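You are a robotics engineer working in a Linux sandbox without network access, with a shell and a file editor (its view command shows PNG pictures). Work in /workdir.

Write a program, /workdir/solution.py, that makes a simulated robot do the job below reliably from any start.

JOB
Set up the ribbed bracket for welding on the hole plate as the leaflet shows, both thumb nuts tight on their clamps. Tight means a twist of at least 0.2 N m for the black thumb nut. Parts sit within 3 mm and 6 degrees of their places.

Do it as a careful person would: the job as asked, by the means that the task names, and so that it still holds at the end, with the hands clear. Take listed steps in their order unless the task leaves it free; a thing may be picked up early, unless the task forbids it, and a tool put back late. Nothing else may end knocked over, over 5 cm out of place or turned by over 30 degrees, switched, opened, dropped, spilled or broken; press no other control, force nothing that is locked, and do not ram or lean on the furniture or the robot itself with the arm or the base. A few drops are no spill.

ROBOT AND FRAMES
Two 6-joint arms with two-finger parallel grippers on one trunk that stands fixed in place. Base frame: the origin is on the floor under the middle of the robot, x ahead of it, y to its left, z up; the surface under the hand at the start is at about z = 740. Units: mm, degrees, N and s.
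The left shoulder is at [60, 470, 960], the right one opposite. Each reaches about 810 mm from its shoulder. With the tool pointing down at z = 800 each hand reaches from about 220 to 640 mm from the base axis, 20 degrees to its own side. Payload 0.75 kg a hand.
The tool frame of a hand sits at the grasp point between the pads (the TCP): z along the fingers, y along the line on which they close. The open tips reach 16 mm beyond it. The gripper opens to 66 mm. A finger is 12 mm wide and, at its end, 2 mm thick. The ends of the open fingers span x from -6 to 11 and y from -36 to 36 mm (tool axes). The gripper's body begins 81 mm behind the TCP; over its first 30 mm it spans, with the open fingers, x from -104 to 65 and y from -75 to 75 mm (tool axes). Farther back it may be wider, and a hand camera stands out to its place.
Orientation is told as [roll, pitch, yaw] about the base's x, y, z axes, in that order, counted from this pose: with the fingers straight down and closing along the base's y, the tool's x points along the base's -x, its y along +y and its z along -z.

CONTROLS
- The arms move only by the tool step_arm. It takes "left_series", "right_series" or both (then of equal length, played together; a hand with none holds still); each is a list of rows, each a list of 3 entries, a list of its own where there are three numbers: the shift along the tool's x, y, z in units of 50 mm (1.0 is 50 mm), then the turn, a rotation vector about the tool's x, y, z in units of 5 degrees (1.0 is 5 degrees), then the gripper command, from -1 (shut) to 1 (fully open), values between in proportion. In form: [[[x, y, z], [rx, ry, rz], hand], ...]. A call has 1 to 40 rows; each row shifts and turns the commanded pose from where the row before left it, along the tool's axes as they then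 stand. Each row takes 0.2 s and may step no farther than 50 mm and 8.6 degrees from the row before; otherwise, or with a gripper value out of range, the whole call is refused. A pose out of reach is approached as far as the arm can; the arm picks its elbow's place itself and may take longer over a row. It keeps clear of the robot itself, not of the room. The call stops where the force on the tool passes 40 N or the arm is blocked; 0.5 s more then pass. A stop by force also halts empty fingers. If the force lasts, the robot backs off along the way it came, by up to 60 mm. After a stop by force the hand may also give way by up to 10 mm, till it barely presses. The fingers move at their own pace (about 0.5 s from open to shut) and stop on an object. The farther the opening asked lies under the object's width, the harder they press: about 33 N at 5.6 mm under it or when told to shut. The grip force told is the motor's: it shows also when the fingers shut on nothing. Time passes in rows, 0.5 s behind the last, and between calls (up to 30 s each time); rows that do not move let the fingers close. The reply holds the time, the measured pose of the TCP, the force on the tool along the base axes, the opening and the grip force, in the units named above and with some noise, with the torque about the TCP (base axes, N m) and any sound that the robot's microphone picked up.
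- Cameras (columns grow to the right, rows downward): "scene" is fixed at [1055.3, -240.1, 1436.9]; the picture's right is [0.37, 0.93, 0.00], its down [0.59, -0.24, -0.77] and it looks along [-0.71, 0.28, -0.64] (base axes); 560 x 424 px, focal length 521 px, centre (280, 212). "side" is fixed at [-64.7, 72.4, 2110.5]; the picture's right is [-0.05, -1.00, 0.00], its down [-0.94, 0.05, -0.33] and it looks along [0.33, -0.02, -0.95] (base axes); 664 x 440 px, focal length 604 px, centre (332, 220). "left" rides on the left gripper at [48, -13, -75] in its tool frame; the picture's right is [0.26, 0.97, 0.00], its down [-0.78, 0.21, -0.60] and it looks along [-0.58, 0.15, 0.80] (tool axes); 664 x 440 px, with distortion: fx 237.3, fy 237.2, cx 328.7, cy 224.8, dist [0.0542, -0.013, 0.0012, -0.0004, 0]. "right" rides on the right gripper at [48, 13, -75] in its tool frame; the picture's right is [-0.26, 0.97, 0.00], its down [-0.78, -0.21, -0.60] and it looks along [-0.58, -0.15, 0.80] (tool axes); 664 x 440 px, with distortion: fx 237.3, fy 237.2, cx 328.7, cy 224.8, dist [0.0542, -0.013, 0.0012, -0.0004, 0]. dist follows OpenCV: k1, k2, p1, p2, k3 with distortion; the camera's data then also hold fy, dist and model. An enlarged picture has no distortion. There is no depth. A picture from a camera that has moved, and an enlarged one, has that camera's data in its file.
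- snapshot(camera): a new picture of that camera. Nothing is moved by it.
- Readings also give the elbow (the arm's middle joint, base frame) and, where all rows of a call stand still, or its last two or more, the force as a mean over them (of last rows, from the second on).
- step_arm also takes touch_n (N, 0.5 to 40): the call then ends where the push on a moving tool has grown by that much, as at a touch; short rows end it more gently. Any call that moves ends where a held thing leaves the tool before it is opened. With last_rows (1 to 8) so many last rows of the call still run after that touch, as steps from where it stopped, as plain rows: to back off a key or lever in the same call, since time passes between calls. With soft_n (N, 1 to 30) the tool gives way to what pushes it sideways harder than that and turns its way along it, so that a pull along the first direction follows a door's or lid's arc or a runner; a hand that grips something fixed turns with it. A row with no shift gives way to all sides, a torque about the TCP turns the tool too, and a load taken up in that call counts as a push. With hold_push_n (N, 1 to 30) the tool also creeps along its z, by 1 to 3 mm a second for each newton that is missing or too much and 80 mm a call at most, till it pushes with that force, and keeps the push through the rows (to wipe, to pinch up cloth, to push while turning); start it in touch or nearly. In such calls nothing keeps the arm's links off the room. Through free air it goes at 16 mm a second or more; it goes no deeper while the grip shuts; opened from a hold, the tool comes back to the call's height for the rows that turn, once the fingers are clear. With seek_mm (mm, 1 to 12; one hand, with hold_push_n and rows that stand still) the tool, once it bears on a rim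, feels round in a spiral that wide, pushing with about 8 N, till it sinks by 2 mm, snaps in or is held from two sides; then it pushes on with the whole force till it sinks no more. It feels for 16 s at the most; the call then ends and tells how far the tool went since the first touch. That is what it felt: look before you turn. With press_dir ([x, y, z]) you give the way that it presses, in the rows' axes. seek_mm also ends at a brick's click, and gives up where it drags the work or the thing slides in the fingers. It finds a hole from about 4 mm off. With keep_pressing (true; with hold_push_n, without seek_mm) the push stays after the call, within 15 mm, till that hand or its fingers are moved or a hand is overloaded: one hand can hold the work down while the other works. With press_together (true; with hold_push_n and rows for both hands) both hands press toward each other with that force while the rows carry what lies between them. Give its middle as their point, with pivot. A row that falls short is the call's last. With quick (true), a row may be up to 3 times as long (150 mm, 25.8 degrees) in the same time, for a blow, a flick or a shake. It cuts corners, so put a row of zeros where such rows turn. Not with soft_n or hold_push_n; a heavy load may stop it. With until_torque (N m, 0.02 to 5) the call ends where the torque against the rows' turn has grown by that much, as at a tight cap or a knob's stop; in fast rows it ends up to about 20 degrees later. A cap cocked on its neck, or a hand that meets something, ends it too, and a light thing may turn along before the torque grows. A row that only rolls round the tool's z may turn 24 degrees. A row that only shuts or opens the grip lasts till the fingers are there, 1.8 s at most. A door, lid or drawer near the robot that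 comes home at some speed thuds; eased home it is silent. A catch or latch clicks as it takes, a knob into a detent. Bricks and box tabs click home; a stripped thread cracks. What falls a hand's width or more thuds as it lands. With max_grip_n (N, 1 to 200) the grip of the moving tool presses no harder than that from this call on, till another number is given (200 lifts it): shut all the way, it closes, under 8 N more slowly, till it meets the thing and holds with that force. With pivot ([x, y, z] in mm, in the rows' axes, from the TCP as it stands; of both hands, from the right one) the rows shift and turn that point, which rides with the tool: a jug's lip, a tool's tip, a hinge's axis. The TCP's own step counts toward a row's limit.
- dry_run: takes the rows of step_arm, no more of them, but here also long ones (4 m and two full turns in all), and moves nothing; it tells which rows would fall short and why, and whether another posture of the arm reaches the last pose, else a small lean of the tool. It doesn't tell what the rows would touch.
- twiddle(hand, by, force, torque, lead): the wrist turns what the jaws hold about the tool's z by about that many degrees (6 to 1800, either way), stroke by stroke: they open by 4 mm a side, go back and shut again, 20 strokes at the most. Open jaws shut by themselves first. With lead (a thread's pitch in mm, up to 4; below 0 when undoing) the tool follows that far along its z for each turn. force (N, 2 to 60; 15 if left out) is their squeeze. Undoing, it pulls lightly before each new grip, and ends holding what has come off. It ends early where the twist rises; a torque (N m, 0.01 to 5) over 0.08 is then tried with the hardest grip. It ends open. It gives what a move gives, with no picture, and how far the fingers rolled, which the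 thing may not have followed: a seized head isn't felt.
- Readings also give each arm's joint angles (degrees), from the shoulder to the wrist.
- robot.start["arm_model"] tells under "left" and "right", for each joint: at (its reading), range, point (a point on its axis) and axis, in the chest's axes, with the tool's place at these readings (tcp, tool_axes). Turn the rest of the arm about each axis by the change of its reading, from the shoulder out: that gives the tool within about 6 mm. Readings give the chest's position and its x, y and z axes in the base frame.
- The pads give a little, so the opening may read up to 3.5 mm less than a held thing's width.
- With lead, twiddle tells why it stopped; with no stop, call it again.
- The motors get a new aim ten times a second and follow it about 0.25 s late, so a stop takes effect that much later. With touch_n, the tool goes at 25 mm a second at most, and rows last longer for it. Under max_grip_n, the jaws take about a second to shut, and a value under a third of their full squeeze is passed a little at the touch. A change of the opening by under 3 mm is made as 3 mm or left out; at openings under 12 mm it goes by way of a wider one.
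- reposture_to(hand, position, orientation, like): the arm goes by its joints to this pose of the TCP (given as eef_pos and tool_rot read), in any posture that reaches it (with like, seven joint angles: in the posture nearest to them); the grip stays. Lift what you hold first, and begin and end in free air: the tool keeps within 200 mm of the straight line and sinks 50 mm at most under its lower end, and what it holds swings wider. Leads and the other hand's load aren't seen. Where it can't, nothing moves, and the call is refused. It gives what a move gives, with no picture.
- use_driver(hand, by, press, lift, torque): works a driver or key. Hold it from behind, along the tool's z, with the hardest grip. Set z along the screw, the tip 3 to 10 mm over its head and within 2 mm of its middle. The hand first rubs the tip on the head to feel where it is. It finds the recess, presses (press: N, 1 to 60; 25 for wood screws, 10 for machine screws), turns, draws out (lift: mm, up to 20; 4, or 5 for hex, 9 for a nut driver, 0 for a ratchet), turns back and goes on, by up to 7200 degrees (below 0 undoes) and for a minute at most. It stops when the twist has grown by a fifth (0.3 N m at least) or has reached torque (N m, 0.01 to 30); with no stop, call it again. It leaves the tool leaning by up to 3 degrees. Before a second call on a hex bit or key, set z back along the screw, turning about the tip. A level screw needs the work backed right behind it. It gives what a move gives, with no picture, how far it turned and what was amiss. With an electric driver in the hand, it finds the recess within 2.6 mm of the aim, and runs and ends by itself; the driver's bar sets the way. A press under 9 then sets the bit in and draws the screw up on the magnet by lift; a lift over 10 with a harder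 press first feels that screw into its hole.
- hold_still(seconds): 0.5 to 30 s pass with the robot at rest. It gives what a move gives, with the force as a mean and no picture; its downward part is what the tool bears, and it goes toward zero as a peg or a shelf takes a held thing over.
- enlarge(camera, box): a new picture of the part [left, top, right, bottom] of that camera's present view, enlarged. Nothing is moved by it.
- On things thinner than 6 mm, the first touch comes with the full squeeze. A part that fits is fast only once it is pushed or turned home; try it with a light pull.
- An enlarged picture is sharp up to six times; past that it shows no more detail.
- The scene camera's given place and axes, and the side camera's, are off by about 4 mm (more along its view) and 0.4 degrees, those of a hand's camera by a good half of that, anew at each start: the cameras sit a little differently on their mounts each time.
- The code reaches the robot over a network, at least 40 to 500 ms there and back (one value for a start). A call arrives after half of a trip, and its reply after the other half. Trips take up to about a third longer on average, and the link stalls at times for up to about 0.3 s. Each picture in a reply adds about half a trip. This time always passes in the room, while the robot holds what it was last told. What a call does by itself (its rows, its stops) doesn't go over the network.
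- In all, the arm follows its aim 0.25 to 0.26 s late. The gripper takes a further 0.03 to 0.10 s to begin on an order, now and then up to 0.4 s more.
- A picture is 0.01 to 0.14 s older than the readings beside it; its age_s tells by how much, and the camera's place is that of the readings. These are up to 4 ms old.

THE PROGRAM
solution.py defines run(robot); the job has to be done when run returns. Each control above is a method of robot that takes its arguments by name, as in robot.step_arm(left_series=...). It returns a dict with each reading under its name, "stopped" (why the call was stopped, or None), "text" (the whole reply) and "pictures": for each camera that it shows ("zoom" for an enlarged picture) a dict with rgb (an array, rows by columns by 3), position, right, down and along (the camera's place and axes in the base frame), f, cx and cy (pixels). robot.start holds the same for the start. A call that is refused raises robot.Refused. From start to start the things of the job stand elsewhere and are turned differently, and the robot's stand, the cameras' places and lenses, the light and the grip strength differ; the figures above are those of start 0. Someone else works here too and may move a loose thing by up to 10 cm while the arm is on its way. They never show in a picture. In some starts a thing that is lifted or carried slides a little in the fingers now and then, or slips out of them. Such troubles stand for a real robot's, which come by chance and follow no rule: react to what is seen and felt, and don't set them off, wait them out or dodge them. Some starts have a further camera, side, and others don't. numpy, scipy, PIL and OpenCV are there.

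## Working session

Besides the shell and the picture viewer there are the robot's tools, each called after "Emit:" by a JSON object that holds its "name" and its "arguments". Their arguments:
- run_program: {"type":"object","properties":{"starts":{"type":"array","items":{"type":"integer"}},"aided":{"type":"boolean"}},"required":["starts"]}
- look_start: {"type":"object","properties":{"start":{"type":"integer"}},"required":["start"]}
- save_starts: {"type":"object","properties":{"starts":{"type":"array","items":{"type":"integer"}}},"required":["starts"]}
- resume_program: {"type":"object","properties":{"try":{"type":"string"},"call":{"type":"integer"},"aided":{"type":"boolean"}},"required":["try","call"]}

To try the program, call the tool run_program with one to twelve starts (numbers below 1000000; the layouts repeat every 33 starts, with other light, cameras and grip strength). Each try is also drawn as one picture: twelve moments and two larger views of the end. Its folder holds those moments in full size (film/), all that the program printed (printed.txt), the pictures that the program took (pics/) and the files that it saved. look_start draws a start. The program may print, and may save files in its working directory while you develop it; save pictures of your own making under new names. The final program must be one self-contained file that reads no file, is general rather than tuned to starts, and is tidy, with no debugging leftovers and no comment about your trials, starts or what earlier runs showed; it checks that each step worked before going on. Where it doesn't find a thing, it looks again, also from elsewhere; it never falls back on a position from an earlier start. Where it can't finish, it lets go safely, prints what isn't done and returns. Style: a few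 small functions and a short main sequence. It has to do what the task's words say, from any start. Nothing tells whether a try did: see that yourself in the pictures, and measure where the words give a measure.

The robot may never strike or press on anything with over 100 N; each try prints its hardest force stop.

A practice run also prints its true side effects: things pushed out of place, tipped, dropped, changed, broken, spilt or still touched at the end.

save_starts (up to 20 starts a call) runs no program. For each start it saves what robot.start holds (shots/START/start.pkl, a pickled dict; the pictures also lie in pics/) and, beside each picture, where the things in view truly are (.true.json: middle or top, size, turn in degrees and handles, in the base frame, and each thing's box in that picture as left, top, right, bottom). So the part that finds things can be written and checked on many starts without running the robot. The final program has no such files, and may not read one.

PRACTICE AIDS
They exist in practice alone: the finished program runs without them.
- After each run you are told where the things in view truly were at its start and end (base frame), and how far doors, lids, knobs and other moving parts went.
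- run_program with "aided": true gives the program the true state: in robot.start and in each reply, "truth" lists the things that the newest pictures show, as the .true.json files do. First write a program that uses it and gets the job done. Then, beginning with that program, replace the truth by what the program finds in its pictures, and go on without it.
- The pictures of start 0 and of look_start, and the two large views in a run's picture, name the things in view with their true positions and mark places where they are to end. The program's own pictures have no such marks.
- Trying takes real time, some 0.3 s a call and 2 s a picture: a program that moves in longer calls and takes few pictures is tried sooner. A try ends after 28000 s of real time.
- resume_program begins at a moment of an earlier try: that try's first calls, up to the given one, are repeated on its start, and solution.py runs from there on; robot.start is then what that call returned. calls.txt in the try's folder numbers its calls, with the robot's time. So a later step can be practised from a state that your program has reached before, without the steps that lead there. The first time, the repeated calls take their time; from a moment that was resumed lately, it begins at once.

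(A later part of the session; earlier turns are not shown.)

Emit:
{"name": "run_program", "arguments": {"starts": [0,1,2,3,11,13,14,15,16], "aided": true}}

```text
start 0: the program ran to its end; ended at 1342 s after 644 calls; force stops 0; side effects: none; picture: runs/025_start0/film.png
truly, at the start (base frame, mm): copper backing plate middle [326.0, -276.0, 752.0], turned -93.0 degrees; bracket foot plate middle [429.0, -237.0, 752.0], turned -91.0 degrees; bracket top plate middle [527.0, -256.0, 753.0], turned -91.0 degrees; bracket web middle [420.0, 360.0, 775.0], turned -90.0 degrees; bracket rib middle [498.0, 426.0, 770.0], turned 0.0 degrees; bracket rib middle [498.0, 382.0, 770.0], turned 0.0 degrees; bracket rib middle [498.0, 338.0, 770.0], turned 0.0 degrees; bracket rib middle [498.0, 294.0, 770.0], turned 0.0 degrees; locating pin middle [228.0, 166.0, 766.0], turned -54.0 degrees; weld boss middle [338.0, 347.0, 750.0], turned -36.0 degrees; strap clamp middle [233.0, 288.0, 747.0], turned -76.0 degrees; locating pin middle [301.0, 48.0, 766.0], turned 130.0 degrees; weld boss middle [558.0, 50.0, 750.0], turned 126.0 degrees; strap clamp middle [270.0, 5.0, 747.0], turned 172.0 degrees; black thumb nut middle [363.0, 268.0, 748.0], turned -171.0 degrees; black thumb nut middle [298.0, -61.0, 748.0], turned -66.0 degrees
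truly, at the end (base frame, mm): copper backing plate middle [441.0, 70.0, 767.0], turned 90.0 degrees; bracket foot plate middle [441.0, 70.0, 772.0], turned -90.0 degrees; bracket top plate middle [440.0, 70.0, 827.0], turned -90.0 degrees; bracket web middle [441.0, 70.0, 799.0], turned -90.0 degrees; bracket rib middle [441.0, 118.0, 799.0], turned -180.0 degrees; bracket rib middle [441.0, 86.0, 799.0], turned -180.0 degrees; bracket rib middle [441.0, 54.0, 799.0], turned 180.0 degrees; bracket rib middle [440.0, 22.0, 799.0], turned -180.0 degrees; locating pin middle [440.0, 145.0, 766.0], turned -56.0 degrees; weld boss middle [338.0, 347.0, 750.0], turned -36.0 degrees; strap clamp middle [440.0, 185.0, 775.0], turned 90.0 degrees; locating pin middle [440.0, -5.0, 766.0], turned 101.0 degrees; weld boss middle [441.0, 129.0, 834.0], turned 126.0 degrees; strap clamp middle [440.0, -46.0, 775.0], turned -90.0 degrees; black thumb nut middle [440.0, 195.0, 794.0], turned 38.0 degrees; black thumb nut middle [440.0, -55.0, 794.0], turned 37.0 degrees
SKIPPED a weld boss could not be fitted: the weld boss is not where it was seen

start 1: the program ran to its end; ended at 1197 s after 607 calls; force stops 0; side effects: none; picture: runs/025_start1/film.png
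truly, at the start (base frame, mm): copper backing plate middle [388.0, -476.0, 752.0], turned -81.0 degrees; bracket foot plate middle [523.0, -470.0, 752.0], turned -92.0 degrees; bracket top plate middle [724.0, -443.0, 743.0], turned -72.0 degrees; bracket web middle [520.0, 160.0, 775.0], turned -90.0 degrees; bracket rib middle [598.0, 226.0, 770.0], turned 0.0 degrees; bracket rib middle [598.0, 182.0, 770.0], turned 0.0 degrees; bracket rib middle [598.0, 138.0, 770.0], turned 0.0 degrees; bracket rib middle [598.0, 94.0, 770.0], turned 0.0 degrees; locating pin middle [310.0, 25.0, 766.0], turned -117.0 degrees; weld boss middle [548.0, 269.0, 750.0], turned 24.0 degrees; strap clamp middle [360.0, -190.0, 747.0], turned 128.0 degrees; locating pin middle [472.0, 66.0, 766.0], turned 62.0 degrees; weld boss middle [471.0, 226.0, 751.0], turned 86.0 degrees; strap clamp middle [322.0, 176.0, 747.0], turned 83.0 degrees; black thumb nut middle [638.0, -38.0, 748.0], turned -174.0 degrees; black thumb nut middle [362.0, -39.0, 748.0], turned -129.0 degrees
truly, at the end (base frame, mm): copper backing plate middle [540.0, -130.0, 767.0], turned 90.0 degrees; bracket foot plate middle [540.0, -129.0, 772.0], turned 90.0 degrees; bracket top plate middle [724.0, -443.0, 743.0], turned -72.0 degrees; bracket web middle [540.0, -129.0, 799.0], turned -90.0 degrees; bracket rib middle [541.0, -81.0, 799.0], turned 180.0 degrees; bracket rib middle [540.0, -113.0, 799.0], turned 180.0 degrees; bracket rib middle [540.0, -145.0, 799.0], turned 180.0 degrees; bracket rib middle [540.0, -177.0, 799.0], turned 180.0 degrees; locating pin middle [540.0, -205.0, 766.0], turned -146.0 degrees; weld boss middle [548.0, 269.0, 750.0], turned 24.0 degrees; strap clamp middle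 [540.0, -245.0, 776.0], turned -90.0 degrees; locating pin middle [540.0, -55.0, 766.0], turned 56.0 degrees; weld boss middle [471.0, 226.0, 751.0], turned 86.0 degrees; strap clamp middle [540.0, -15.0, 776.0], turned 89.0 degrees; black thumb nut middle [685.0, -115.0, 754.0], turned 31.0 degrees; black thumb nut middle [362.0, -39.0, 748.0], turned -129.0 degrees
SKIPPED a thumb nut could not be fitted: no hand can take the thumb nut
SKIPPED a thumb nut could not be fitted: no hand can take the thumb nut
Stopped, as a top plate could not be fitted: no hand can take the top plate. Not fitted: thumb nut, thumb nut, top plate, weld boss, weld boss

start 2: the program ran to its end; ended at 1730 s after 828 calls; force stops 0; side effects: none; picture: runs/025_start2/film.png
truly, at the start (base frame, mm): copper backing plate middle [436.0, -372.0, 752.0], turned -87.0 degrees; bracket foot plate middle [525.0, -340.0, 752.0], turned -90.0 degrees; bracket top plate middle [668.0, -338.0, 753.0], turned -89.0 degrees; bracket web middle [520.0, 260.0, 775.0], turned -90.0 degrees; bracket rib middle [598.0, 326.0, 770.0], turned 0.0 degrees; bracket rib middle [598.0, 282.0, 770.0], turned 0.0 degrees; bracket rib middle [598.0, 238.0, 770.0], turned 0.0 degrees; bracket rib middle [598.0, 194.0, 770.0], turned 0.0 degrees; locating pin middle [379.0, 359.0, 766.0], turned -111.0 degrees; weld boss middle [509.0, 412.0, 750.0], turned -139.0 degrees; strap clamp middle [394.0, -99.0, 747.0], turned 116.0 degrees; locating pin middle [455.0, 313.0, 766.0], turned 51.0 degrees; weld boss middle [327.0, 132.0, 750.0], turned 65.0 degrees; strap clamp middle [316.0, -80.0, 747.0], turned 96.0 degrees; black thumb nut middle [645.0, 72.0, 748.0], turned -60.0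 degrees; black thumb nut middle [383.0, -235.0, 748.0], turned -57.0 degrees
truly, at the end (base frame, mm): copper backing plate middle [540.0, -30.0, 767.0], turned 90.0 degrees; bracket foot plate middle [540.0, -30.0, 772.0], turned -90.0 degrees; bracket top plate middle [541.0, -30.0, 827.0], turned -90.0 degrees; bracket web middle [540.0, -30.0, 799.0], turned -90.0 degrees; bracket rib middle [540.0, 18.0, 799.0], turned 0.0 degrees; bracket rib middle [540.0, -14.0, 799.0], turned 0.0 degrees; bracket rib middle [540.0, -46.0, 799.0], turned -180.0 degrees; bracket rib middle [541.0, -78.0, 799.0], turned -180.0 degrees; locating pin middle [540.0, 45.0, 766.0], turned 127.0 degrees; weld boss middle [541.0, 29.0, 834.0], turned 72.0 degrees; strap clamp middle [540.0, -145.0, 775.0], turned -91.0 degrees; locating pin middle [540.0, -105.0, 766.0], turned -160.0 degrees; weld boss middle [541.0, -89.0, 834.0], turned 50.0 degrees; strap clamp middle [540.0, 85.0, 775.0], turned 90.0 degrees; black thumb nut middle [540.0, 95.0, 794.0], turned -127.0 degrees; black thumb nut middle [540.0, -155.0, 794.0], turned 126.0 degrees

start 3: the program ran to its end; ended at 1173 s after 624 calls; force stops 0; side effects: none; picture: runs/025_start3/film.png
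truly, at the start (base frame, mm): copper backing plate middle [331.0, -320.0, 752.0], turned -96.0 degrees; bracket foot plate middle [484.0, -256.0, 752.0], turned -94.0 degrees; bracket top plate middle [592.0, -234.0, 752.0], turned -96.0 degrees; bracket web middle [470.0, 310.0, 775.0], turned -90.0 degrees; bracket rib middle [548.0, 376.0, 770.0], turned 0.0 degrees; bracket rib middle [548.0, 332.0, 770.0], turned 0.0 degrees; bracket rib middle [548.0, 288.0, 770.0], turned 0.0 degrees; bracket rib middle [548.0, 244.0, 770.0], turned 0.0 degrees; locating pin middle [623.0, 482.0, 766.0], turned 109.0 degrees; weld boss middle [628.0, 187.0, 750.0], turned -90.0 degrees; strap clamp middle [285.0, 173.0, 747.0], turned 71.0 degrees; locating pin middle [262.0, 273.0, 766.0], turned 109.0 degrees; weld boss middle [297.0, -11.0, 750.0], turned 170.0 degrees; strap clamp middle [336.0, -149.0, 747.0], turned 131.0 degrees; black thumb nut middle [611.0, -107.0, 748.0], turned 95.0 degrees; black thumb nut middle [606.0, 110.0, 748.0], turned 99.0 degrees
truly, at the end (base frame, mm): copper backing plate middle [490.0, 20.0, 767.0], turned 90.0 degrees; bracket foot plate middle [490.0, 20.0, 772.0], turned -90.0 degrees; bracket top plate middle [490.0, 20.0, 827.0], turned -90.0 degrees; bracket web middle [490.0, 20.0, 799.0], turned -90.0 degrees; bracket rib middle [491.0, 68.0, 799.0], turned -180.0 degrees; bracket rib middle [490.0, 36.0, 799.0], turned 0.0 degrees; bracket rib middle [490.0, 4.0, 799.0], turned 0.0 degrees; bracket rib middle [490.0, -28.0, 799.0], turned 0.0 degrees; locating pin middle [490.0, 95.0, 766.0], turned 61.0 degrees; weld boss middle [491.0, 79.0, 834.0], turned -90.0 degrees; strap clamp middle [490.0, 135.0, 775.0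], turned 89.0 degrees; locating pin middle [490.0, -55.0, 766.0], turned -27.0 degrees; weld boss middle [490.0, -39.0, 834.0], turned 110.0 degrees; strap clamp middle [490.0, -96.0, 775.0], turned -89.0 degrees; black thumb nut middle [490.0, -105.0, 794.0], turned -42.0 degrees; black thumb nut middle [490.0, 145.0, 794.0], turned 23.0 degrees

start 11: the program ran to its end; ended at 204 s after 68 calls; force stops 0; side effects: none; picture: runs/025_start11/film.png
truly, at the start (base frame, mm): copper backing plate middle [417.0, -322.0, 752.0], turned -92.0 degrees; bracket foot plate middle [519.0, -291.0, 752.0], turned -97.0 degrees; bracket top plate middle [623.0, -307.0, 753.0], turned -90.0 degrees; bracket web middle [520.0, 310.0, 775.0], turned -90.0 degrees; bracket rib middle [598.0, 376.0, 770.0], turned 0.0 degrees; bracket rib middle [598.0, 332.0, 770.0], turned 0.0 degrees; bracket rib middle [598.0, 288.0, 770.0], turned 0.0 degrees; bracket rib middle [598.0, 244.0, 770.0], turned 0.0 degrees; locating pin middle [367.0, 106.0, 766.0], turned -61.0 degrees; weld boss middle [388.0, -50.0, 750.0], turned 109.0 degrees; strap clamp middle [421.0, 24.0, 751.0], turned -109.0 degrees; locating pin middle [359.0, 1.0, 766.0], turned 36.0 degrees; weld boss middle [442.0, 209.0, 750.0], turned -151.0 degrees; strap clamp middle [667.0, -84.0, 747.0], turned 137.0 degrees; black thumb nut middle [648.0, 61.0, 748.0], turned -122.0 degrees; black thumb nut middle [641.0, -148.0, 748.0], turned 79.0 degrees
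truly, at the end (base frame, mm): copper backing plate middle [417.0, -322.0, 752.0], turned -92.0 degrees; bracket foot plate middle [519.0, -291.0, 752.0], turned -97.0 degrees; bracket top plate middle [623.0, -307.0, 753.0], turned -90.0 degrees; bracket web middle [520.0, 310.0, 775.0], turned -90.0 degrees; bracket rib middle [598.0, 376.0, 770.0], turned 0.0 degrees; bracket rib middle [598.0, 332.0, 770.0], turned 0.0 degrees; bracket rib middle [598.0, 288.0, 770.0], turned 0.0 degrees; bracket rib middle [598.0, 244.0, 770.0], turned 0.0 degrees; locating pin middle [367.0, 106.0, 766.0], turned -61.0 degrees; weld boss middle [388.0, -50.0, 750.0], turned 109.0 degrees; strap clamp middle [421.0, 24.0, 751.0], turned -109.0 degrees; locating pin middle [359.0, 1.0, 766.0], turned 36.0 degrees; weld boss middle [442.0, 209.0, 750.0], turned -151.0 degrees; strap clamp middle [667.0, -84.0, 747.0], turned 137.0 degrees; black thumb nut middle [648.0, 61.0, 748.0], turned -122.0 degrees; black thumb nut middle [641.0, -148.0, 748.0], turned 79.0 degrees
Stopped, as a strap clamp could not be fitted: no hand can take the strap clamp. Not fitted: locating pin, locating pin, copper plate, foot plate, strap clamp, strap clamp, thumb nut, thumb nut, web, rib, rib, rib, rib, top plate, weld boss, weld boss

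start 13: the program ran to its end; ended at 1250 s after 681 calls; force stops 5, the hardest at 40 N; side effects: none; picture: runs/025_start13/film.png
truly, at the start (base frame, mm): copper backing plate middle [358.0, -239.0, 752.0], turned -92.0 degrees; bracket foot plate middle [466.0, -274.0, 752.0], turned -87.0 degrees; bracket top plate middle [610.0, -183.0, 752.0], turned -86.0 degrees; bracket web middle [470.0, 360.0, 775.0], turned -90.0 degrees; bracket rib middle [548.0, 426.0, 770.0], turned 0.0 degrees; bracket rib middle [548.0, 382.0, 770.0], turned 0.0 degrees; bracket rib middle [548.0, 338.0, 770.0], turned 0.0 degrees; bracket rib middle [548.0, 294.0, 770.0], turned 0.0 degrees; locating pin middle [412.0, 388.0, 766.0], turned -98.0 degrees; weld boss middle [412.0, 239.0, 750.0], turned -130.0 degrees; strap clamp middle [356.0, 26.0, 747.0], turned -127.0 degrees; locating pin middle [355.0, 519.0, 766.0], turned -23.0 degrees; weld boss middle [290.0, 162.0, 750.0], turned 42.0 degrees; strap clamp middle [387.0, 457.0, 747.0], turned -153.0 degrees; black thumb nut middle [656.0, 64.0, 748.0], turned -121.0 degrees; black thumb nut middle [345.0, 152.0, 748.0], turned -22.0 degrees
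truly, at the end (base frame, mm): copper backing plate middle [490.0, 70.0, 767.0], turned -90.0 degrees; bracket foot plate middle [490.0, 70.0, 772.0], turned 90.0 degrees; bracket top plate middle [490.0, 70.0, 827.0], turned -90.0 degrees; bracket web middle [490.0, 70.0, 799.0], turned 90.0 degrees; bracket rib middle [490.0, 118.0, 799.0], turned -180.0 degrees; bracket rib middle [490.0, 86.0, 799.0], turned 180.0 degrees; bracket rib middle [490.0, 54.0, 799.0], turned -180.0 degrees; bracket rib middle [490.0, 22.0, 799.0], turned 0.0 degrees; locating pin middle [490.0, -5.0, 766.0], turned 125.0 degrees; weld boss middle [490.0, 129.0, 834.0], turned -70.0 degrees; strap clamp middle [490.0, -46.0, 775.0], turned -90.0 degrees; locating pin middle [490.0, 145.0, 766.0], turned 33.0 degrees; weld boss middle [490.0, 11.0, 834.0], turned -18.0 degrees; strap clamp middle [490.0, 185.0, 775.0], turned 90.0 degrees; black thumb nut middle [490.0, -55.0, 794.0], turned 106.0 degrees; black thumb nut middle [490.0, 195.0, 794.0], turned -166.0 degrees

start 14: the program ran to its end; ended at 1709 s after 925 calls; force stops 41, the hardest at 40 N; side effects: bracket top is still touched; picture: runs/025_start14/film.png
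truly, at the start (base frame, mm): copper backing plate middle [485.0, -240.0, 752.0], turned -90.0 degrees; bracket foot plate middle [560.0, -238.0, 752.0], turned -91.0 degrees; bracket top plate middle [713.0, -169.0, 751.0], turned -90.0 degrees; bracket web middle [570.0, 360.0, 775.0], turned -90.0 degrees; bracket rib middle [648.0, 426.0, 770.0], turned 0.0 degrees; bracket rib middle [648.0, 382.0, 770.0], turned 0.0 degrees; bracket rib middle [648.0, 338.0, 770.0], turned 0.0 degrees; bracket rib middle [648.0, 294.0, 770.0], turned 0.0 degrees; locating pin middle [452.0, 440.0, 766.0], turned 10.0 degrees; weld boss middle [608.0, 240.0, 750.0], turned -80.0 degrees; strap clamp middle [449.0, -17.0, 747.0], turned 68.0 degrees; locating pin middle [494.0, 115.0, 766.0], turned 151.0 degrees; weld boss middle [651.0, -119.0, 750.0], turned -10.0 degrees; strap clamp middle [376.0, -177.0, 747.0], turned 137.0 degrees; black thumb nut middle [705.0, 256.0, 748.0], turned 68.0 degrees; black thumb nut middle [442.0, -94.0, 748.0], turned 171.0 degrees
truly, at the end (base frame, mm): copper backing plate middle [590.0, 70.0, 767.0], turned -90.0 degrees; bracket foot plate middle [590.0, 70.0, 772.0], turned -90.0 degrees; bracket top plate middle [663.0, -202.0, 808.0], turned -135.0 degrees; bracket web middle [590.0, 69.0, 799.0], turned -90.0 degrees; bracket rib middle [591.0, 117.0, 799.0], turned 1.0 degrees; bracket rib middle [591.0, 86.0, 799.0], turned 1.0 degrees; bracket rib middle [591.0, 53.0, 799.0], turned 0.0 degrees; bracket rib middle [591.0, 21.0, 799.0], turned 0.0 degrees; locating pin middle [590.0, 145.0, 766.0], turned 89.0 degrees; weld boss middle [608.0, 240.0, 750.0], turned -80.0 degrees; strap clamp middle [449.0, -17.0,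 747.0], turned 68.0 degrees; locating pin middle [590.0, -5.0, 766.0], turned -147.0 degrees; weld boss middle [651.0, -119.0, 750.0], turned -10.0 degrees; strap clamp middle [590.0, -45.0, 775.0], turned -90.0 degrees; black thumb nut middle [590.0, 195.0, 794.0], turned -53.0 degrees; black thumb nut middle [590.0, -55.0, 794.0], turned 6.0 degrees
SKIPPED a strap clamp could not be fitted: the strap clamp is not where it was seen
Stopped, as a top plate could not be fitted: the right arm was stopped: stopped in row 2 (right hand): the force on the tool passed its limit at 40 N (the readings are from after the stop); the commanded pose is now the measured one. Not fitted: strap clamp, top plate, weld boss, weld boss

start 15: the program ran to its end; ended at 1293 s after 735 calls; force stops 2, the hardest at 40 N; side effects: none; picture: runs/025_start15/film.png
truly, at the start (base frame, mm): copper backing plate middle [366.0, -254.0, 752.0], turned -93.0 degrees; bracket foot plate middle [482.0, -288.0, 752.0], turned -88.0 degrees; bracket top plate middle [565.0, -290.0, 753.0], turned -90.0 degrees; bracket web middle [470.0, 310.0, 775.0], turned -90.0 degrees; bracket rib middle [548.0, 376.0, 770.0], turned 0.0 degrees; bracket rib middle [548.0, 332.0, 770.0], turned 0.0 degrees; bracket rib middle [548.0, 288.0, 770.0], turned 0.0 degrees; bracket rib middle [548.0, 244.0, 770.0], turned 0.0 degrees; locating pin middle [382.0, 94.0, 766.0], turned 30.0 degrees; weld boss middle [607.0, 138.0, 750.0], turned -15.0 degrees; strap clamp middle [285.0, -297.0, 747.0], turned 44.0 degrees; locating pin middle [408.0, 248.0, 766.0], turned 69.0 degrees; weld boss middle [327.0, -113.0, 750.0], turned 2.0 degrees; strap clamp middle [311.0,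 -67.0, 747.0], turned 4.0 degrees; black thumb nut middle [605.0, -3.0, 748.0], turned 179.0 degrees; black thumb nut middle [289.0, -224.0, 748.0], turned 97.0 degrees
truly, at the end (base frame, mm): copper backing plate middle [490.0, 20.0, 767.0], turned -90.0 degrees; bracket foot plate middle [490.0, 20.0, 772.0], turned -90.0 degrees; bracket top plate middle [490.0, 20.0, 827.0], turned -91.0 degrees; bracket web middle [490.0, 20.0, 799.0], turned -90.0 degrees; bracket rib middle [490.0, 68.0, 799.0], turned 180.0 degrees; bracket rib middle [490.0, 36.0, 799.0], turned 180.0 degrees; bracket rib middle [490.0, 4.0, 799.0], turned 0.0 degrees; bracket rib middle [490.0, -28.0, 799.0], turned 0.0 degrees; locating pin middle [490.0, -55.0, 766.0], turned 33.0 degrees; weld boss middle [491.0, 79.0, 834.0], turned -15.0 degrees; strap clamp middle [490.0, -95.0, 775.0], turned -90.0 degrees; locating pin middle [490.0, 95.0, 766.0], turned 168.0 degrees; weld boss middle [489.0, -39.0, 834.0], turned 104.0 degrees; strap clamp middle [490.0, 136.0, 775.0], turned 90.0 degrees; black thumb nut middle [490.0, 145.0, 794.0], turned 105.0 degrees; black thumb nut middle [490.0, -105.0, 794.0], turned 48.0 degrees

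start 16: the program ran to its end; ended at 1269 s after 688 calls; force stops 0; side effects: none; picture: runs/025_start16/film.png
truly, at the start (base frame, mm): copper backing plate middle [395.0, -290.0, 752.0], turned -92.0 degrees; bracket foot plate middle [475.0, -290.0, 752.0], turned -90.0 degrees; bracket top plate middle [561.0, -233.0, 752.0], turned -92.0 degrees; bracket web middle [470.0, 310.0, 775.0], turned -90.0 degrees; bracket rib middle [548.0, 376.0, 770.0], turned 0.0 degrees; bracket rib middle [548.0, 332.0, 770.0], turned 0.0 degrees; bracket rib middle [548.0, 288.0, 770.0], turned 0.0 degrees; bracket rib middle [548.0, 244.0, 770.0], turned 0.0 degrees; locating pin middle [573.0, 486.0, 766.0], turned -116.0 degrees; weld boss middle [293.0, 235.0, 750.0], turned -103.0 degrees; strap clamp middle [335.0, 108.0, 747.0], turned -15.0 degrees; locating pin middle [625.0, 341.0, 766.0], turned 173.0 degrees; weld boss middle [654.0, 220.0, 750.0], turned 106.0 degrees; strap clamp middle [310.0, -135.0, 747.0], turned 152.0 degrees; black thumb nut middle [620.0, -84.0, 748.0], turned -103.0 degrees; black thumb nut middle [369.0, -99.0, 748.0], turned 175.0 degrees
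truly, at the end (base frame, mm): copper backing plate middle [490.0, 20.0, 767.0], turned -90.0 degrees; bracket foot plate middle [490.0, 20.0, 772.0], turned -90.0 degrees; bracket top plate middle [490.0, 20.0, 827.0], turned -90.0 degrees; bracket web middle [490.0, 20.0, 799.0], turned 90.0 degrees; bracket rib middle [490.0, 68.0, 799.0], turned -180.0 degrees; bracket rib middle [490.0, 36.0, 799.0], turned -180.0 degrees; bracket rib middle [490.0, 4.0, 799.0], turned 0.0 degrees; bracket rib middle [490.0, -28.0, 799.0], turned 0.0 degrees; locating pin middle [490.0, 95.0, 766.0], turned -72.0 degrees; weld boss middle [490.0, 78.0, 834.0], turned 2.0 degrees; strap clamp middle [490.0, 135.0, 775.0], turned 90.0 degrees; locating pin middle [490.0, -55.0, 766.0], turned 102.0 degrees; weld boss middle [490.0, -39.0, 834.0], turned 60.0 degrees; strap clamp middle [490.0, -95.0, 775.0], turned -90.0 degrees; black thumb nut middle [490.0, 145.0, 794.0], turned -87.0 degrees; black thumb nut middle [490.0, -105.0, 794.0], turned -79.0 degrees
```

```bash
cd /workdir; cat lg.sh; for s in 0 1 2 3 11 13 14 15 16; do echo "=== $s"; grep -h 'MISHAP\|CAUGHT\|SKIPPED\|GAVE\|SOUND\|Traceback\| tow \|found' runs/025_start$s/log.txt | cut -c1-260 | uniq -f3 | head -30; done
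```

```text
#!/bin/bash
# lg.sh RUN_START FROM TO [exclude-regex]: log lines between two call numbers
awk -v a=$2 -v b=$3 '{n=substr($1,2)+0; if (n>=a && n<=b) print}' /workdir/runs/${1/_/_start}/log.txt | grep -Ev "${4:-option}" | sed -E 's/ cpu[0-9]+//; s/ +/ /g; s/\[ /[/g; s/np.float64//g; s/array//g; s/stopped in (row [0-9]+).*limit at 40 N.*/\1 40N/' | cut -c1-${W:-170}
=== 0
[57 t122 cpu36] found [('locating pin', [-140.0, -22.0, 2.0]), ('locating pin', [-213.0, 95.0, 1.0]), ('copper plate', [-115.0, -346.0, -15.0]), ('foot plate', [-12.0, -307.0, -13.0]), ('strap clamp', [-173.0, -64.0, -12.0]), ('strap clamp', [-209.0, 216.0, -1
[549 t1163 cpu73] MISHAP the weld boss is not where it was seen <[-102, 277, -15] y-36.0 t0> <[118, -20, -15] y126.0 t0>
[564 t1193 cpu79] MISHAP the fingers missed the weld boss <[-102, 277, -15] y-36.0 t0> <[118, -20, -15] y126.0 t0>
[576 t1213 cpu80] MISHAP the weld boss is not where it was seen <[-102, 277, -15] y-36.0 t0> <[118, -20, -15] y126.0 t0>
[610 t1279 cpu94] found [('weld boss', [118.0, -20.0, -15.0]), ('weld boss', [-103.0, 277.0, -15.0])]
[613 t1294 cpu95] MISHAP the weld boss is not where it was seen <[-102, 277, -15] y-36.0 t0> <[118, -20, -15] y126.0 t0>
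[613 t1294 cpu95] SKIPPED a weld boss could not be fitted: the weld boss is not where it was seen
=== 1
[57 t108 cpu31] found [('locating pin', [-66.0, 197.0, 1.0]), ('locating pin', [-229.0, 155.0, 0.0]), ('copper plate', [-153.0, -346.0, -12.0]), ('foot plate', [-18.0, -341.0, -14.0]), ('strap clamp', [-181.0, -57.0, -16.0]), ('strap clamp', [-217.0, 309.0, -1
[57 t108 cpu33] tow thumb nut right [98.65 92.96 -7.17] [ 26.27 -80.84   0.  ] 50
[202 t369 cpu45] MISHAP the thumb nut is not where it was seen <[99, 87, -17] y128.0 t0> <[-178, 91, -17] y-129.0 t0>
[213 t386 cpu48] tow thumb nut right [99.35 87.01 -9.12] [ 26.27 -80.84   0.  ] 40
[230 t419 cpu49] MISHAP the thumb nut is not where it was seen <[99, 88, -17] y125.0 t0> <[-178, 91, -17] y-129.0 t0>
[241 t437 cpu52] tow thumb nut right [98.64 88.18 -8.99] [ 26.27 -80.84   0.  ] 40
[258 t471 cpu53] MISHAP the thumb nut is not where it was seen <[145, 15, -11] y31.0 t90> <[-178, 91, -17] y-129.0 t0>
[269 t488 cpu56] MISHAP no hand can take the thumb nut <[145, 15, -11] y31.0 t90> <[-178, 91, -17] y-129.0 t0>
[271 t493 cpu56] SKIPPED a thumb nut could not be fitted: no hand can take the thumb nut
[273 t495 cpu56] MISHAP no hand can take the thumb nut <[145, 15, -11] y31.0 t90> <[-178, 91, -17] y-129.0 t0>
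[281 t504 cpu57] SKIPPED a thumb nut could not be fitted: no hand can take the thumb nut
[357 t638 cpu64] MISHAP the rib does not sit in its place <[58, 356, 5] y0.0 t0> <[58, 312, 5] y0.0 t0> <[58, 268, 5] y0.0 t0> <[0, -48, 34] y180.0 t0>
[382 t672 cpu66] MISHAP the rib does not sit in its place <[58, 356, 5] y0.0 t0> <[58, 312, 5] y0.0 t0> <[58, 268, 5] y0.0 t0> <[1, -47, 34] y180.0 t1>
[407 t704 cpu68] MISHAP the rib does not sit in its place <[58, 356, 5] y0.0 t0> <[58, 312, 5] y0.0 t0> <[58, 268, 5] y0.0 t0> <[0, -47, 34] y-180.0 t1>
[431 t736 cpu70] MISHAP the rib does not sit in its place <[58, 356, 5] y0.0 t0> <[58, 312, 5] y0.0 t0> <[58, 268, 5] y0.0 t0> <[1, -47, 34] y180.0 t1>
[570 t1006 cpu82] MISHAP the rib does not sit in its place <[1, 49, 34] y179.0 t0> <[0, 17, 34] y180.0 t0> <[0, -15, 34] y180.0 t0> <[0, -47, 34] y-180.0 t0>
[596 t1039 cpu113] MISHAP no hand can take the top plate <[184, -313, -22] y-72.0 t0>
[604 t1160 cpu225] GAVE UP a top plate could not be fitted: no hand can take the top plate
=== 2
[56 t130 cpu29] found [('locating pin', [-160.0, 388.0, 1.0]), ('locating pin', [-84.0, 342.0, 1.0]), ('copper plate', [-104.0, -342.0, -12.0]), ('foot plate', [-15.0, -310.0, -13.0]), ('strap clamp', [-224.0, -48.0, -15.0]), ('strap clamp', [-147.0, -67.0, -1
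[731 t1553 cpu81] tow top plate right [ 129.68 -367.54   -9.06] [-50.   0.   0.] 20
=== 3
[58 t113 cpu37] found [('locating pin', [132.0, 462.0, -0.0]), ('locating pin', [-228.0, 252.0, 0.0]), ('copper plate', [-161.0, -341.0, -15.0]), ('foot plate', [-8.0, -277.0, -12.0]), ('strap clamp', [-156.0, -167.0, -16.0]), ('strap clamp', [-205.0, 155.0, -
=== 11
[57 t115 cpu29] found [('locating pin', [-182.0, -18.0, 1.0]), ('locating pin', [-173.0, 86.0, 2.0]), ('copper plate', [-124.0, -342.0, -13.0]), ('foot plate', [-21.0, -312.0, -13.0]), ('strap clamp', [126.0, -102.0, -17.0]), ('strap clamp', [-121.0, 3.0, -14.
[57 t115 cpu39] MISHAP no hand can take the strap clamp <[-119, 4, -14] y-109.0 t0> <[127, -104, -18] y137.0 t11>
[65 t186 cpu82] GAVE UP a strap clamp could not be fitted: no hand can take the strap clamp
=== 13
[58 t116 cpu47] found [('locating pin', [-78.0, 318.0, 1.0]), ('locating pin', [-135.0, 449.0, 1.0]), ('copper plate', [-133.0, -310.0, -14.0]), ('foot plate', [-26.0, -345.0, -12.0]), ('strap clamp', [-136.0, -45.0, -15.0]), ('strap clamp', [-105.0, 386.0, -1
=== 14
[60 t124 cpu58] found [('locating pin', [-96.0, 45.0, 1.0]), ('locating pin', [-139.0, 370.0, 1.0]), ('copper plate', [-105.0, -310.0, -14.0]), ('foot plate', [-31.0, -308.0, -14.0]), ('strap clamp', [-157.0, 134.0, -2.0]), ('strap clamp', [-216.0, -245.0, -14
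[247 t476 cpu74] MISHAP the fingers missed the strap clamp <[-141, -87, -18] y68.0 t11> <[0, -115, 11] y-90.0 t0>
[251 t485 cpu76] MISHAP the strap clamp is not where it was seen <[-141, -87, -18] y68.0 t11> <[0, -115, 11] y-90.0 t0>
[275 t543 cpu91] MISHAP the fingers missed the strap clamp <[-141, -87, -18] y68.0 t11> <[0, -115, 11] y-90.0 t0>
[279 t554 cpu92] MISHAP the strap clamp is not where it was seen <[-141, -87, -18] y68.0 t11> <[0, -115, 11] y-90.0 t0>
[279 t554 cpu92] SKIPPED a strap clamp could not be fitted: the strap clamp is not where it was seen
[671 t1280 cpu113] MISHAP the rib slipped out of the fingers <[58, 356, 5] y0.0 t0> <[58, 312, 5] y0.0 t0> <[58, 268, 5] y0.0 t0> <[54, 224, 5] y0.0 t0>
[706 t1335 cpu117] MISHAP the rib does not sit in its place <[58, 356, 5] y0.0 t0> <[58, 312, 5] y0.0 t0> <[58, 268, 5] y0.0 t0> <[1, -48, 34] y0.0 t0>
[820 t1514 cpu141] tow top plate right [ 123.24 -297.56   -5.42] [-47.55  15.45   0.  ] 40
[836 t1568 cpu144] MISHAP the top plate is not where it was seen <[121, -247, -13] y-136.0 t7>
[857 t1609 cpu148] MISHAP the right arm was stopped: stopped in row 6 (right hand): the force on the tool passed its limit at 40 N (the readings are from after the stop); the commanded pose is now the measured one <[118, -247, -11] y-136.0 t7>
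[869 t1627 cpu149] MISHAP the right arm was stopped: stopped in row 6 (right hand): the force on the tool passed its limit at 40 N (the readings are from after the stop); the commanded pose is now the measured one <[112, -249, -12] y-136.0 t7>
[880 t1645 cpu150] MISHAP the right arm was stopped: stopped in row 8 (right hand): the force on the tool passed its limit at 40 N (the readings are from after the stop); the commanded pose is now the measured one <[101, -252, -10] y-135.0 t8>
[902 t1676 cpu151] MISHAP the right arm was stopped: stopped in row 2 (right hand): the force on the tool passed its limit at 40 N (the readings are from after the stop); the commanded pose is now the measured one <[86, -261, 6] y-135.0 t13>
[902 t1676 cpu151] GAVE UP a top plate could not be fitted: the right arm was stopped: stopped in row 2 (right hand): the force on the tool passed its limit at 40 N (the readings are from after the stop); the commanded pose is now the measured one
=== 15
[57 t118 cpu41] found [('locating pin', [-108.0, 74.0, 3.0]), ('locating pin', [-84.0, 229.0, -2.0]), ('copper plate', [-124.0, -274.0, -13.0]), ('foot plate', [-8.0, -308.0, -12.0]), ('strap clamp', [-178.0, -87.0, -12.0]), ('strap clamp', [-203.0, -315.0, -1
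=== 16
[56 t109 cpu38] found [('locating pin', [134.0, 323.0, 2.0]), ('locating pin', [82.0, 469.0, -1.0]), ('copper plate', [-94.0, -310.0, -13.0]), ('foot plate', [-15.0, -310.0, -12.0]), ('strap clamp', [-181.0, -154.0, -15.0]), ('strap clamp', [-153.0, 87.0, -14.
[97 t196 cpu43] CAUGHT the left arm cannot reach there
[97 t196 cpu43] MISHAP the left arm cannot reach there <[83, 466, 1] y-116.0 t0> <[3, -79, 25] y78.0 t8>
[354 t668 cpu62] MISHAP the thumb nut is not where it was seen <[196, -161, -17] y-89.0 t0> <[0, -125, 29] y-79.0 t0>
```

View /workdir/runs/025_start3/film.png

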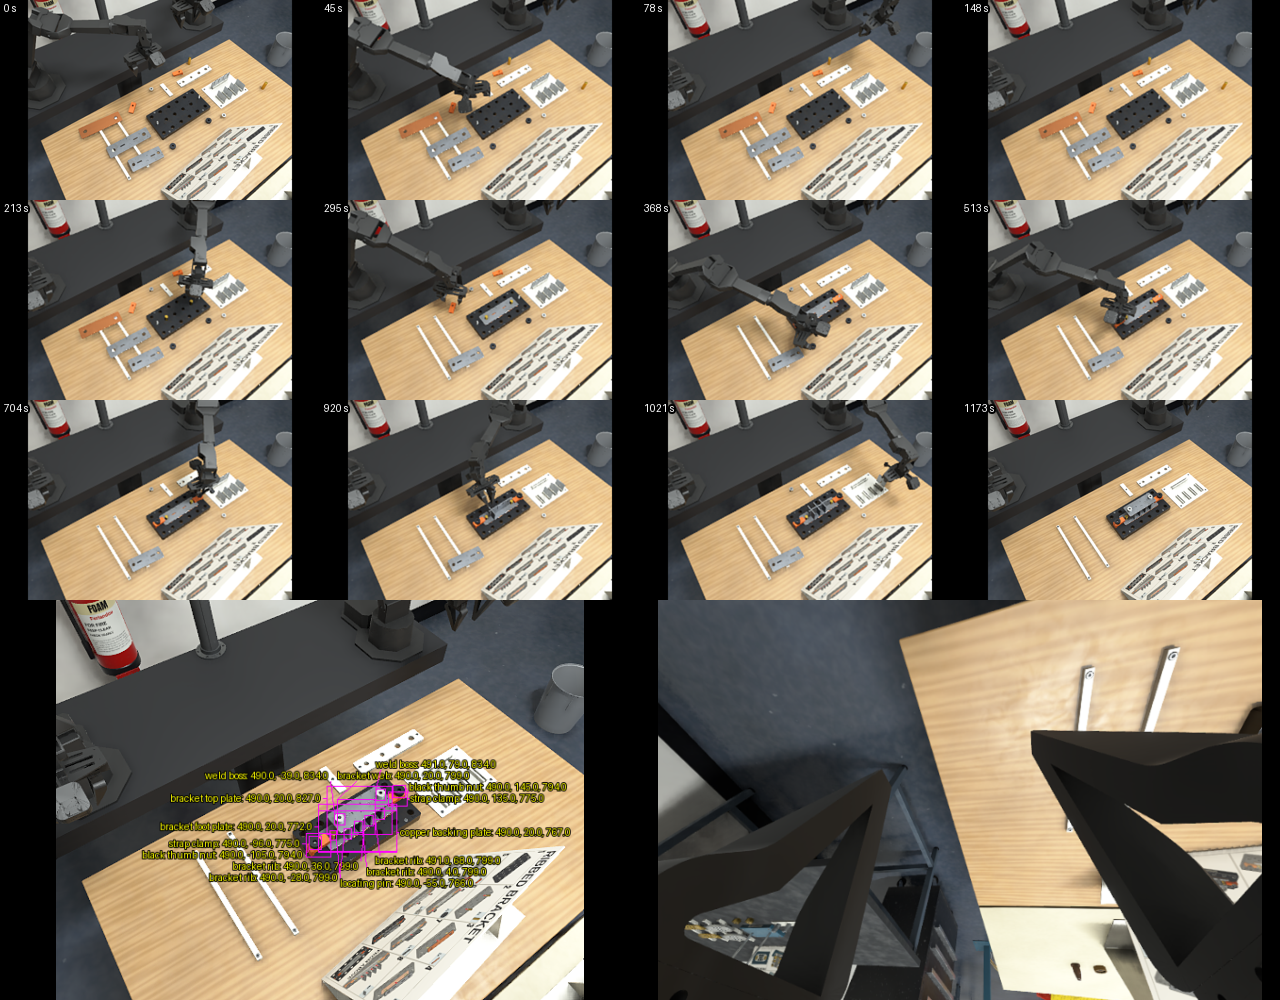

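```bash
cd /workdir; grep 'option weld\|found' runs/025_start0/log.txt | cut -c1-900 | head -70; W=200 ./lg.sh 025_0 540 613 'option|settle'
```

```text
[57 t122 cpu36] option weld boss 0.57 [ -70.34 -266.04   -3.75] [ 0.01  1.   -0.05]
[57 t122 cpu36] option weld boss 0.53 [117.9  -20.18 -14.65] [0.   0.01 1.  ]
[57 t122 cpu36] option weld boss 0.44 [-103.83  277.55  -14.08] [-0.  0.  1.]
[57 t122 cpu36] option weld boss 0.44 [-104.28  277.83  -14.88] [-0.  0. -1.]
[57 t122 cpu36] option weld boss 0.31 [-154.24 -356.53  -12.62] [-0.    1.   -0.02]
[57 t122 cpu36] option weld boss 0.30 [-41.76 301.59 -19.39] [-1.    0.01 -0.09]
[57 t122 cpu36] option weld boss 0.29 [-41.58 262.97 -10.3 ] [-0.99  0.   -0.1 ]
[57 t122 cpu36] option weld boss 0.26 [-149.01 -265.01   -1.42] [ 0.02  1.   -0.05]
[57 t122 cpu36] option weld boss 0.25 [  45.5  -359.49   -5.8 ] [-0.    1.   -0.06]
[57 t122 cpu36] option weld boss 0.24 [  47.02 -265.44   -3.53] [ 0.    1.   -0.06]
[57 t122 cpu36] option weld boss 0.23 [  47.13 -265.44   -4.12] [ 0.01  1.   -0.06]
[57 t122 cpu36] option weld boss 0.23 [  27.17 -356.27    2.03] [ 0.03  1.   -0.03]
[57 t122 cpu36] found [('locating pin', [-140.0, -22.0, 2.0]), ('locating pin', [-213.0, 95.0, 1.0]), ('copper plate', [-115.0, -346.0, -15.0]), ('foot plate', [-12.0, -307.0, -13.0]), ('strap clamp', [-173.0, -64.0, -12.0]), ('strap clamp', [-209.0, 216.0, -14.0]), ('thumb nut', [-78.0, 199.0, -17.0]), ('thumb nut', [-142.0, -131.0, -19.0]), ('web', [-22.0, 291.0, 10.0]), ('rib', [56.0, 269.0, 4.0]), ('rib', [56.0, 313.0, 4.0]), ('rib', [55.0, 225.0, 7.0]), ('rib', [56.0, 357.0, 5.0]), ('top plate', [87.0, -326.0, -12.0]), ('weld boss', [118.0, -20.0, -15.0]), ('weld boss', [-70.0, -266.0, -4.0])]
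[557 t1176 cpu76] option weld boss 0.33 [-151.45 -267.24   -3.12] [-0.02  1.   -0.03]
[557 t1176 cpu76] option weld boss 0.28 [ -12.51 -267.41   -5.26] [ 0.    1.   -0.06]
[557 t1176 cpu76] option weld boss 0.26 [  22.23 -267.07    0.57] [ 0.    1.   -0.06]
[557 t1176 cpu76] option weld boss 0.25 [ -69.8  -264.15  -10.48] [ 0.01  1.   -0.01]
[557 t1176 cpu76] option weld boss 0.23 [  41.48 -354.94   -3.12] [ 0.   -0.99 -0.13]
[557 t1176 cpu76] option weld boss 0.19 [ -34.13 -355.84    3.08] [ 0.   -0.99 -0.14]
[557 t1176 cpu76] option weld boss 0.16 [  40.75 -261.99   -4.21] [ 0.04 -1.   -0.03]
[557 t1176 cpu76] option weld boss 0.14 [ -95.19 -355.92    2.19] [-0.   -0.99 -0.13]
[557 t1176 cpu76] option weld boss 0 [  0.   -59.    70.58] [0. 0. 1.]
[557 t1176 cpu79] option weld boss 0.33 [-151.35 -267.31   -4.04] [-0.02  1.   -0.03]
[557 t1176 cpu79] option weld boss 0.30 [-126.62 -267.56   -8.56] [ 0.    1.   -0.03]
[557 t1176 cpu79] option weld boss 0.25 [-153.47 -262.46   -9.66] [-0.02 -1.   -0.03]
[557 t1176 cpu79] option weld boss 0.24 [ -85.29 -264.59  -10.72] [-0.03  1.   -0.02]
[557 t1176 cpu79] option weld boss 0.23 [ -14.87 -266.75   -6.91] [ 0.    1.   -0.07]
[557 t1176 cpu79] option weld boss 0.22 [ -72.6  -263.49   -1.41] [ 0.    1.   -0.01]
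[557 t1176 cpu79] option weld boss 0.19 [ -44.38 -262.29   -5.25] [ 0.   -1.   -0.01]
[557 t1176 cpu79] option weld boss 0.18 [  -0.2  -262.1    -3.24] [ 0.02 -1.   -0.02]
[557 t1176 cpu79] option weld boss 0 [  0.   -59.    70.58] [0. 0. 1.]
[584 t1225 cpu83] option weld boss 0.29 [-141.99 -267.44   -4.54] [-0.02  1.   -0.06]
[584 t1225 cpu83] option weld boss 0.29 [-116.26 -267.56   -8.14] [-0.    1.   -0.06]
[584 t1225 cpu83] option weld boss 0.27 [ -52.41 -266.82    1.26] [0.02 1.   0.01]
[584 t1225 cpu83] option weld boss 0.26 [-153.57 -265.06   -9.83] [ 0.01  1.   -0.09]
[584 t1225 cpu83] option weld boss 0.25 [ -36.17 -266.89    0.41] [-0.01  1.   -0.06]
[584 t1225 cpu83] option weld boss 0.19 [ -65.11 -355.43    3.16] [ 0.   -0.99 -0.14]
[584 t1225 cpu83] option weld boss 0.19 [-113.31 -355.44    2.52] [ 0.   -0.99 -0.14]
[584 t1225 cpu83] option weld boss 0.16 [ -97.67 -262.03   -3.5 ] [ 0.04 -1.   -0.03]
[584 t1225 cpu83] option weld boss 0 [  0.   -59.    70.58] [0. 0. 1.]
[584 t1225 cpu86] option weld boss 0.28 [-116.26 -267.59   -8.03] [ 0.    1.   -0.06]
[584 t1225 cpu86] option weld boss 0.27 [-153.42 -264.91   -9.44] [ 0.    1.   -0.08]
[584 t1225 cpu86] option weld boss 0.26 [-155.67 -355.33   -0.87] [ 0.02 -0.99 -0.14]
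[584 t1225 cpu86] option weld boss 0.26 [ -87.42 -264.14   -8.47] [ 0.01  1.   -0.03]
[584 t1225 cpu86] option weld boss 0.24 [ -35.9  -266.78   -0.23] [-0.02  1.   -0.06]
[584 t1225 cpu86] option weld boss 0.20 [-103.46 -355.46    3.35] [ 0.   -0.99 -0.14]
[584 t1225 cpu86] option weld boss 0.19 [ -66.85 -355.48    3.58] [ 0.   -0.99 -0.13]
[584 t1225 cpu86] option weld boss 0.18 [ -96.64 -262.04   -2.93] [ 0.01 -1.   -0.02]
[584 t1225 cpu86] option weld boss 0.18 [ -48.72 -262.08   -4.4 ] [ 0.04 -1.   -0.01]
[584 t1225 cpu86] option weld boss 0 [  0.   -59.    70.58] [0. 0. 1.]
[610 t1279 cpu94] option weld boss 0.46 [-103.3   277.06  -15.24] [-0. -0. -1.]
[610 t1279 cpu94] option weld boss 0.44 [-103.06  276.82  -13.98] [-0.  0.  1.]
[610 t1279 cpu94] option weld boss 0.29 [  86.16 -354.98   -8.03] [ 0.01  1.   -0.  ]
[610 t1279 cpu94] option weld boss 0.27 [ -11.4  -357.32  -22.03] [-0.01  1.   -0.03]
[610 t1279 cpu94] option weld boss 0.27 [ -34.82 -262.35  -15.16] [ 0.   -0.98 -0.2 ]
[610 t1279 cpu94] option weld boss 0.26 [  37.74 -357.58  -21.35] [ 0.03  1.   -0.05]
[610 t1279 cpu94] option weld boss 0.23 [ 220.84 -214.54  -18.74] [-0.2  -0.98 -0.05]
[610 t1279 cpu94] option weld boss 0.16 [  88.25 -351.9     9.  ] [-0.   -1.   -0.09]
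[610 t1279 cpu94] found [('weld boss', [118.0, -20.0, -15.0]), ('weld boss', [-103.0, 277.0, -15.0])]
[540 t1147] register right #212 score 0.59 n364 [0.21 -0.36 -0.02 -0.08 -0.04 0.01]
[540 t1147] held top plate #213 score 0.66 n472 [-0.11 0.4 0.45 -0.73 0.63 0.01]
[540 t1147] held top plate #214 score 0.67 n474 [-0.09 0.4 0.44 -0.75 0.74 0. ]
[540 t1147] inserted top plate 0.54 0.76 0.00
[544 t1152] register right #215 score 0.61 n582 [-0.1 0.07 -0.1 0. 0.01 0.03]
[544 t1152] confirm top plate #216 score 0.70 n523 [0.13 -0.13 0.56 -0.04 0.25 -0.23]
[544 t1152] confirmed top plate [0.49 0.73] <[0, 0, 62] y-90.0 t0>
[544 t1152] CHECKPOINT weld boss call 544
[544 t1152] plan weld boss 4.27 ('right', 'fit', ([0., 0., 8.]), 22, 38, 55)
[549 t1163] close weld boss #217 score 0.33 n139 [1.73 -0.35 -1.66 -1.78 -0.01 0.64]
[549 t1163] close weld boss #218 score 0.32 n141 [11.26 -0.39 -2.68 -1.35 -0.13 0.17]
[549 t1163] MISHAP the weld boss is not where it was seen <[-102, 277, -15] y-36.0 t0> <[118, -20, -15] y126.0 t0>
[557 t1176] plan weld boss 3.98 ('right', 'fit', ([0. , 0. , 11.5]), 22, 42, 50)
[559 t1185] close weld boss #219 score 0.51 n174 [-2.73 2.08 1.12 -4.75 -0.1 -1.01]
[563 t1192] gripped right 0.00 22 [-0.4 -0.39 -1.15 -0.22 -0.06 -0.15]
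[564 t1193] MISHAP the fingers missed the weld boss <[-102, 277, -15] y-36.0 t0> <[118, -20, -15] y126.0 t0>
[566 t1197] plan weld boss 4.91 ('right', 'fit', ([0., 0., 8.]), 22, 41, 55)
[568 t1200] close weld boss #220 score 0.47 n175 [-0.26 0.62 4.17 -0.69 0.01 0.12]
[571 t1206] gripped right 0.00 22 [0.05 -0.31 -0.87 -0.04 -0.13 0.08]
[572 t1207] MISHAP the fingers missed the weld boss <[-102, 277, -15] y-36.0 t0> <[118, -20, -15] y126.0 t0>
[574 t1210] plan weld boss 5.12 ('right', 'fit', ([0., 0., 8.]), 22, 47, 50)
[576 t1213] close weld boss #221 score 0.43 n173 [0.09 1.18 -0.45 -3.23 -0. -0.12]
[576 t1213] close weld boss #222 score 0.43 n175 [0.07 1.37 0.58 -3.24 0.03 -0.13]
[576 t1213] MISHAP the weld boss is not where it was seen <[-102, 277, -15] y-36.0 t0> <[118, -20, -15] y126.0 t0>
[610 t1279] found [('weld boss', [118.0, -20.0, -15.0]), ('weld boss', [-103.0, 277.0, -15.0])]
[610 t1279] plan weld boss 13.59 ('left', 'set down', ([0., 0., 8.]), 22, 5, 5)
[613 t1294] close weld boss #223 score 0.39 n244 [1.61 -0.03 2.01 -0.04 0.16 -0. ]
[613 t1294] close weld boss #224 score 0.39 n242 [1.62 -0.03 1.96 -0.05 0.13 -0. ]
[613 t1294] MISHAP the weld boss is not where it was seen <[-102, 277, -15] y-36.0 t0> <[118, -20, -15] y126.0 t0>
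[613 t1294] SKIPPED a weld boss could not be fitted: the weld boss is not where it was seen
```

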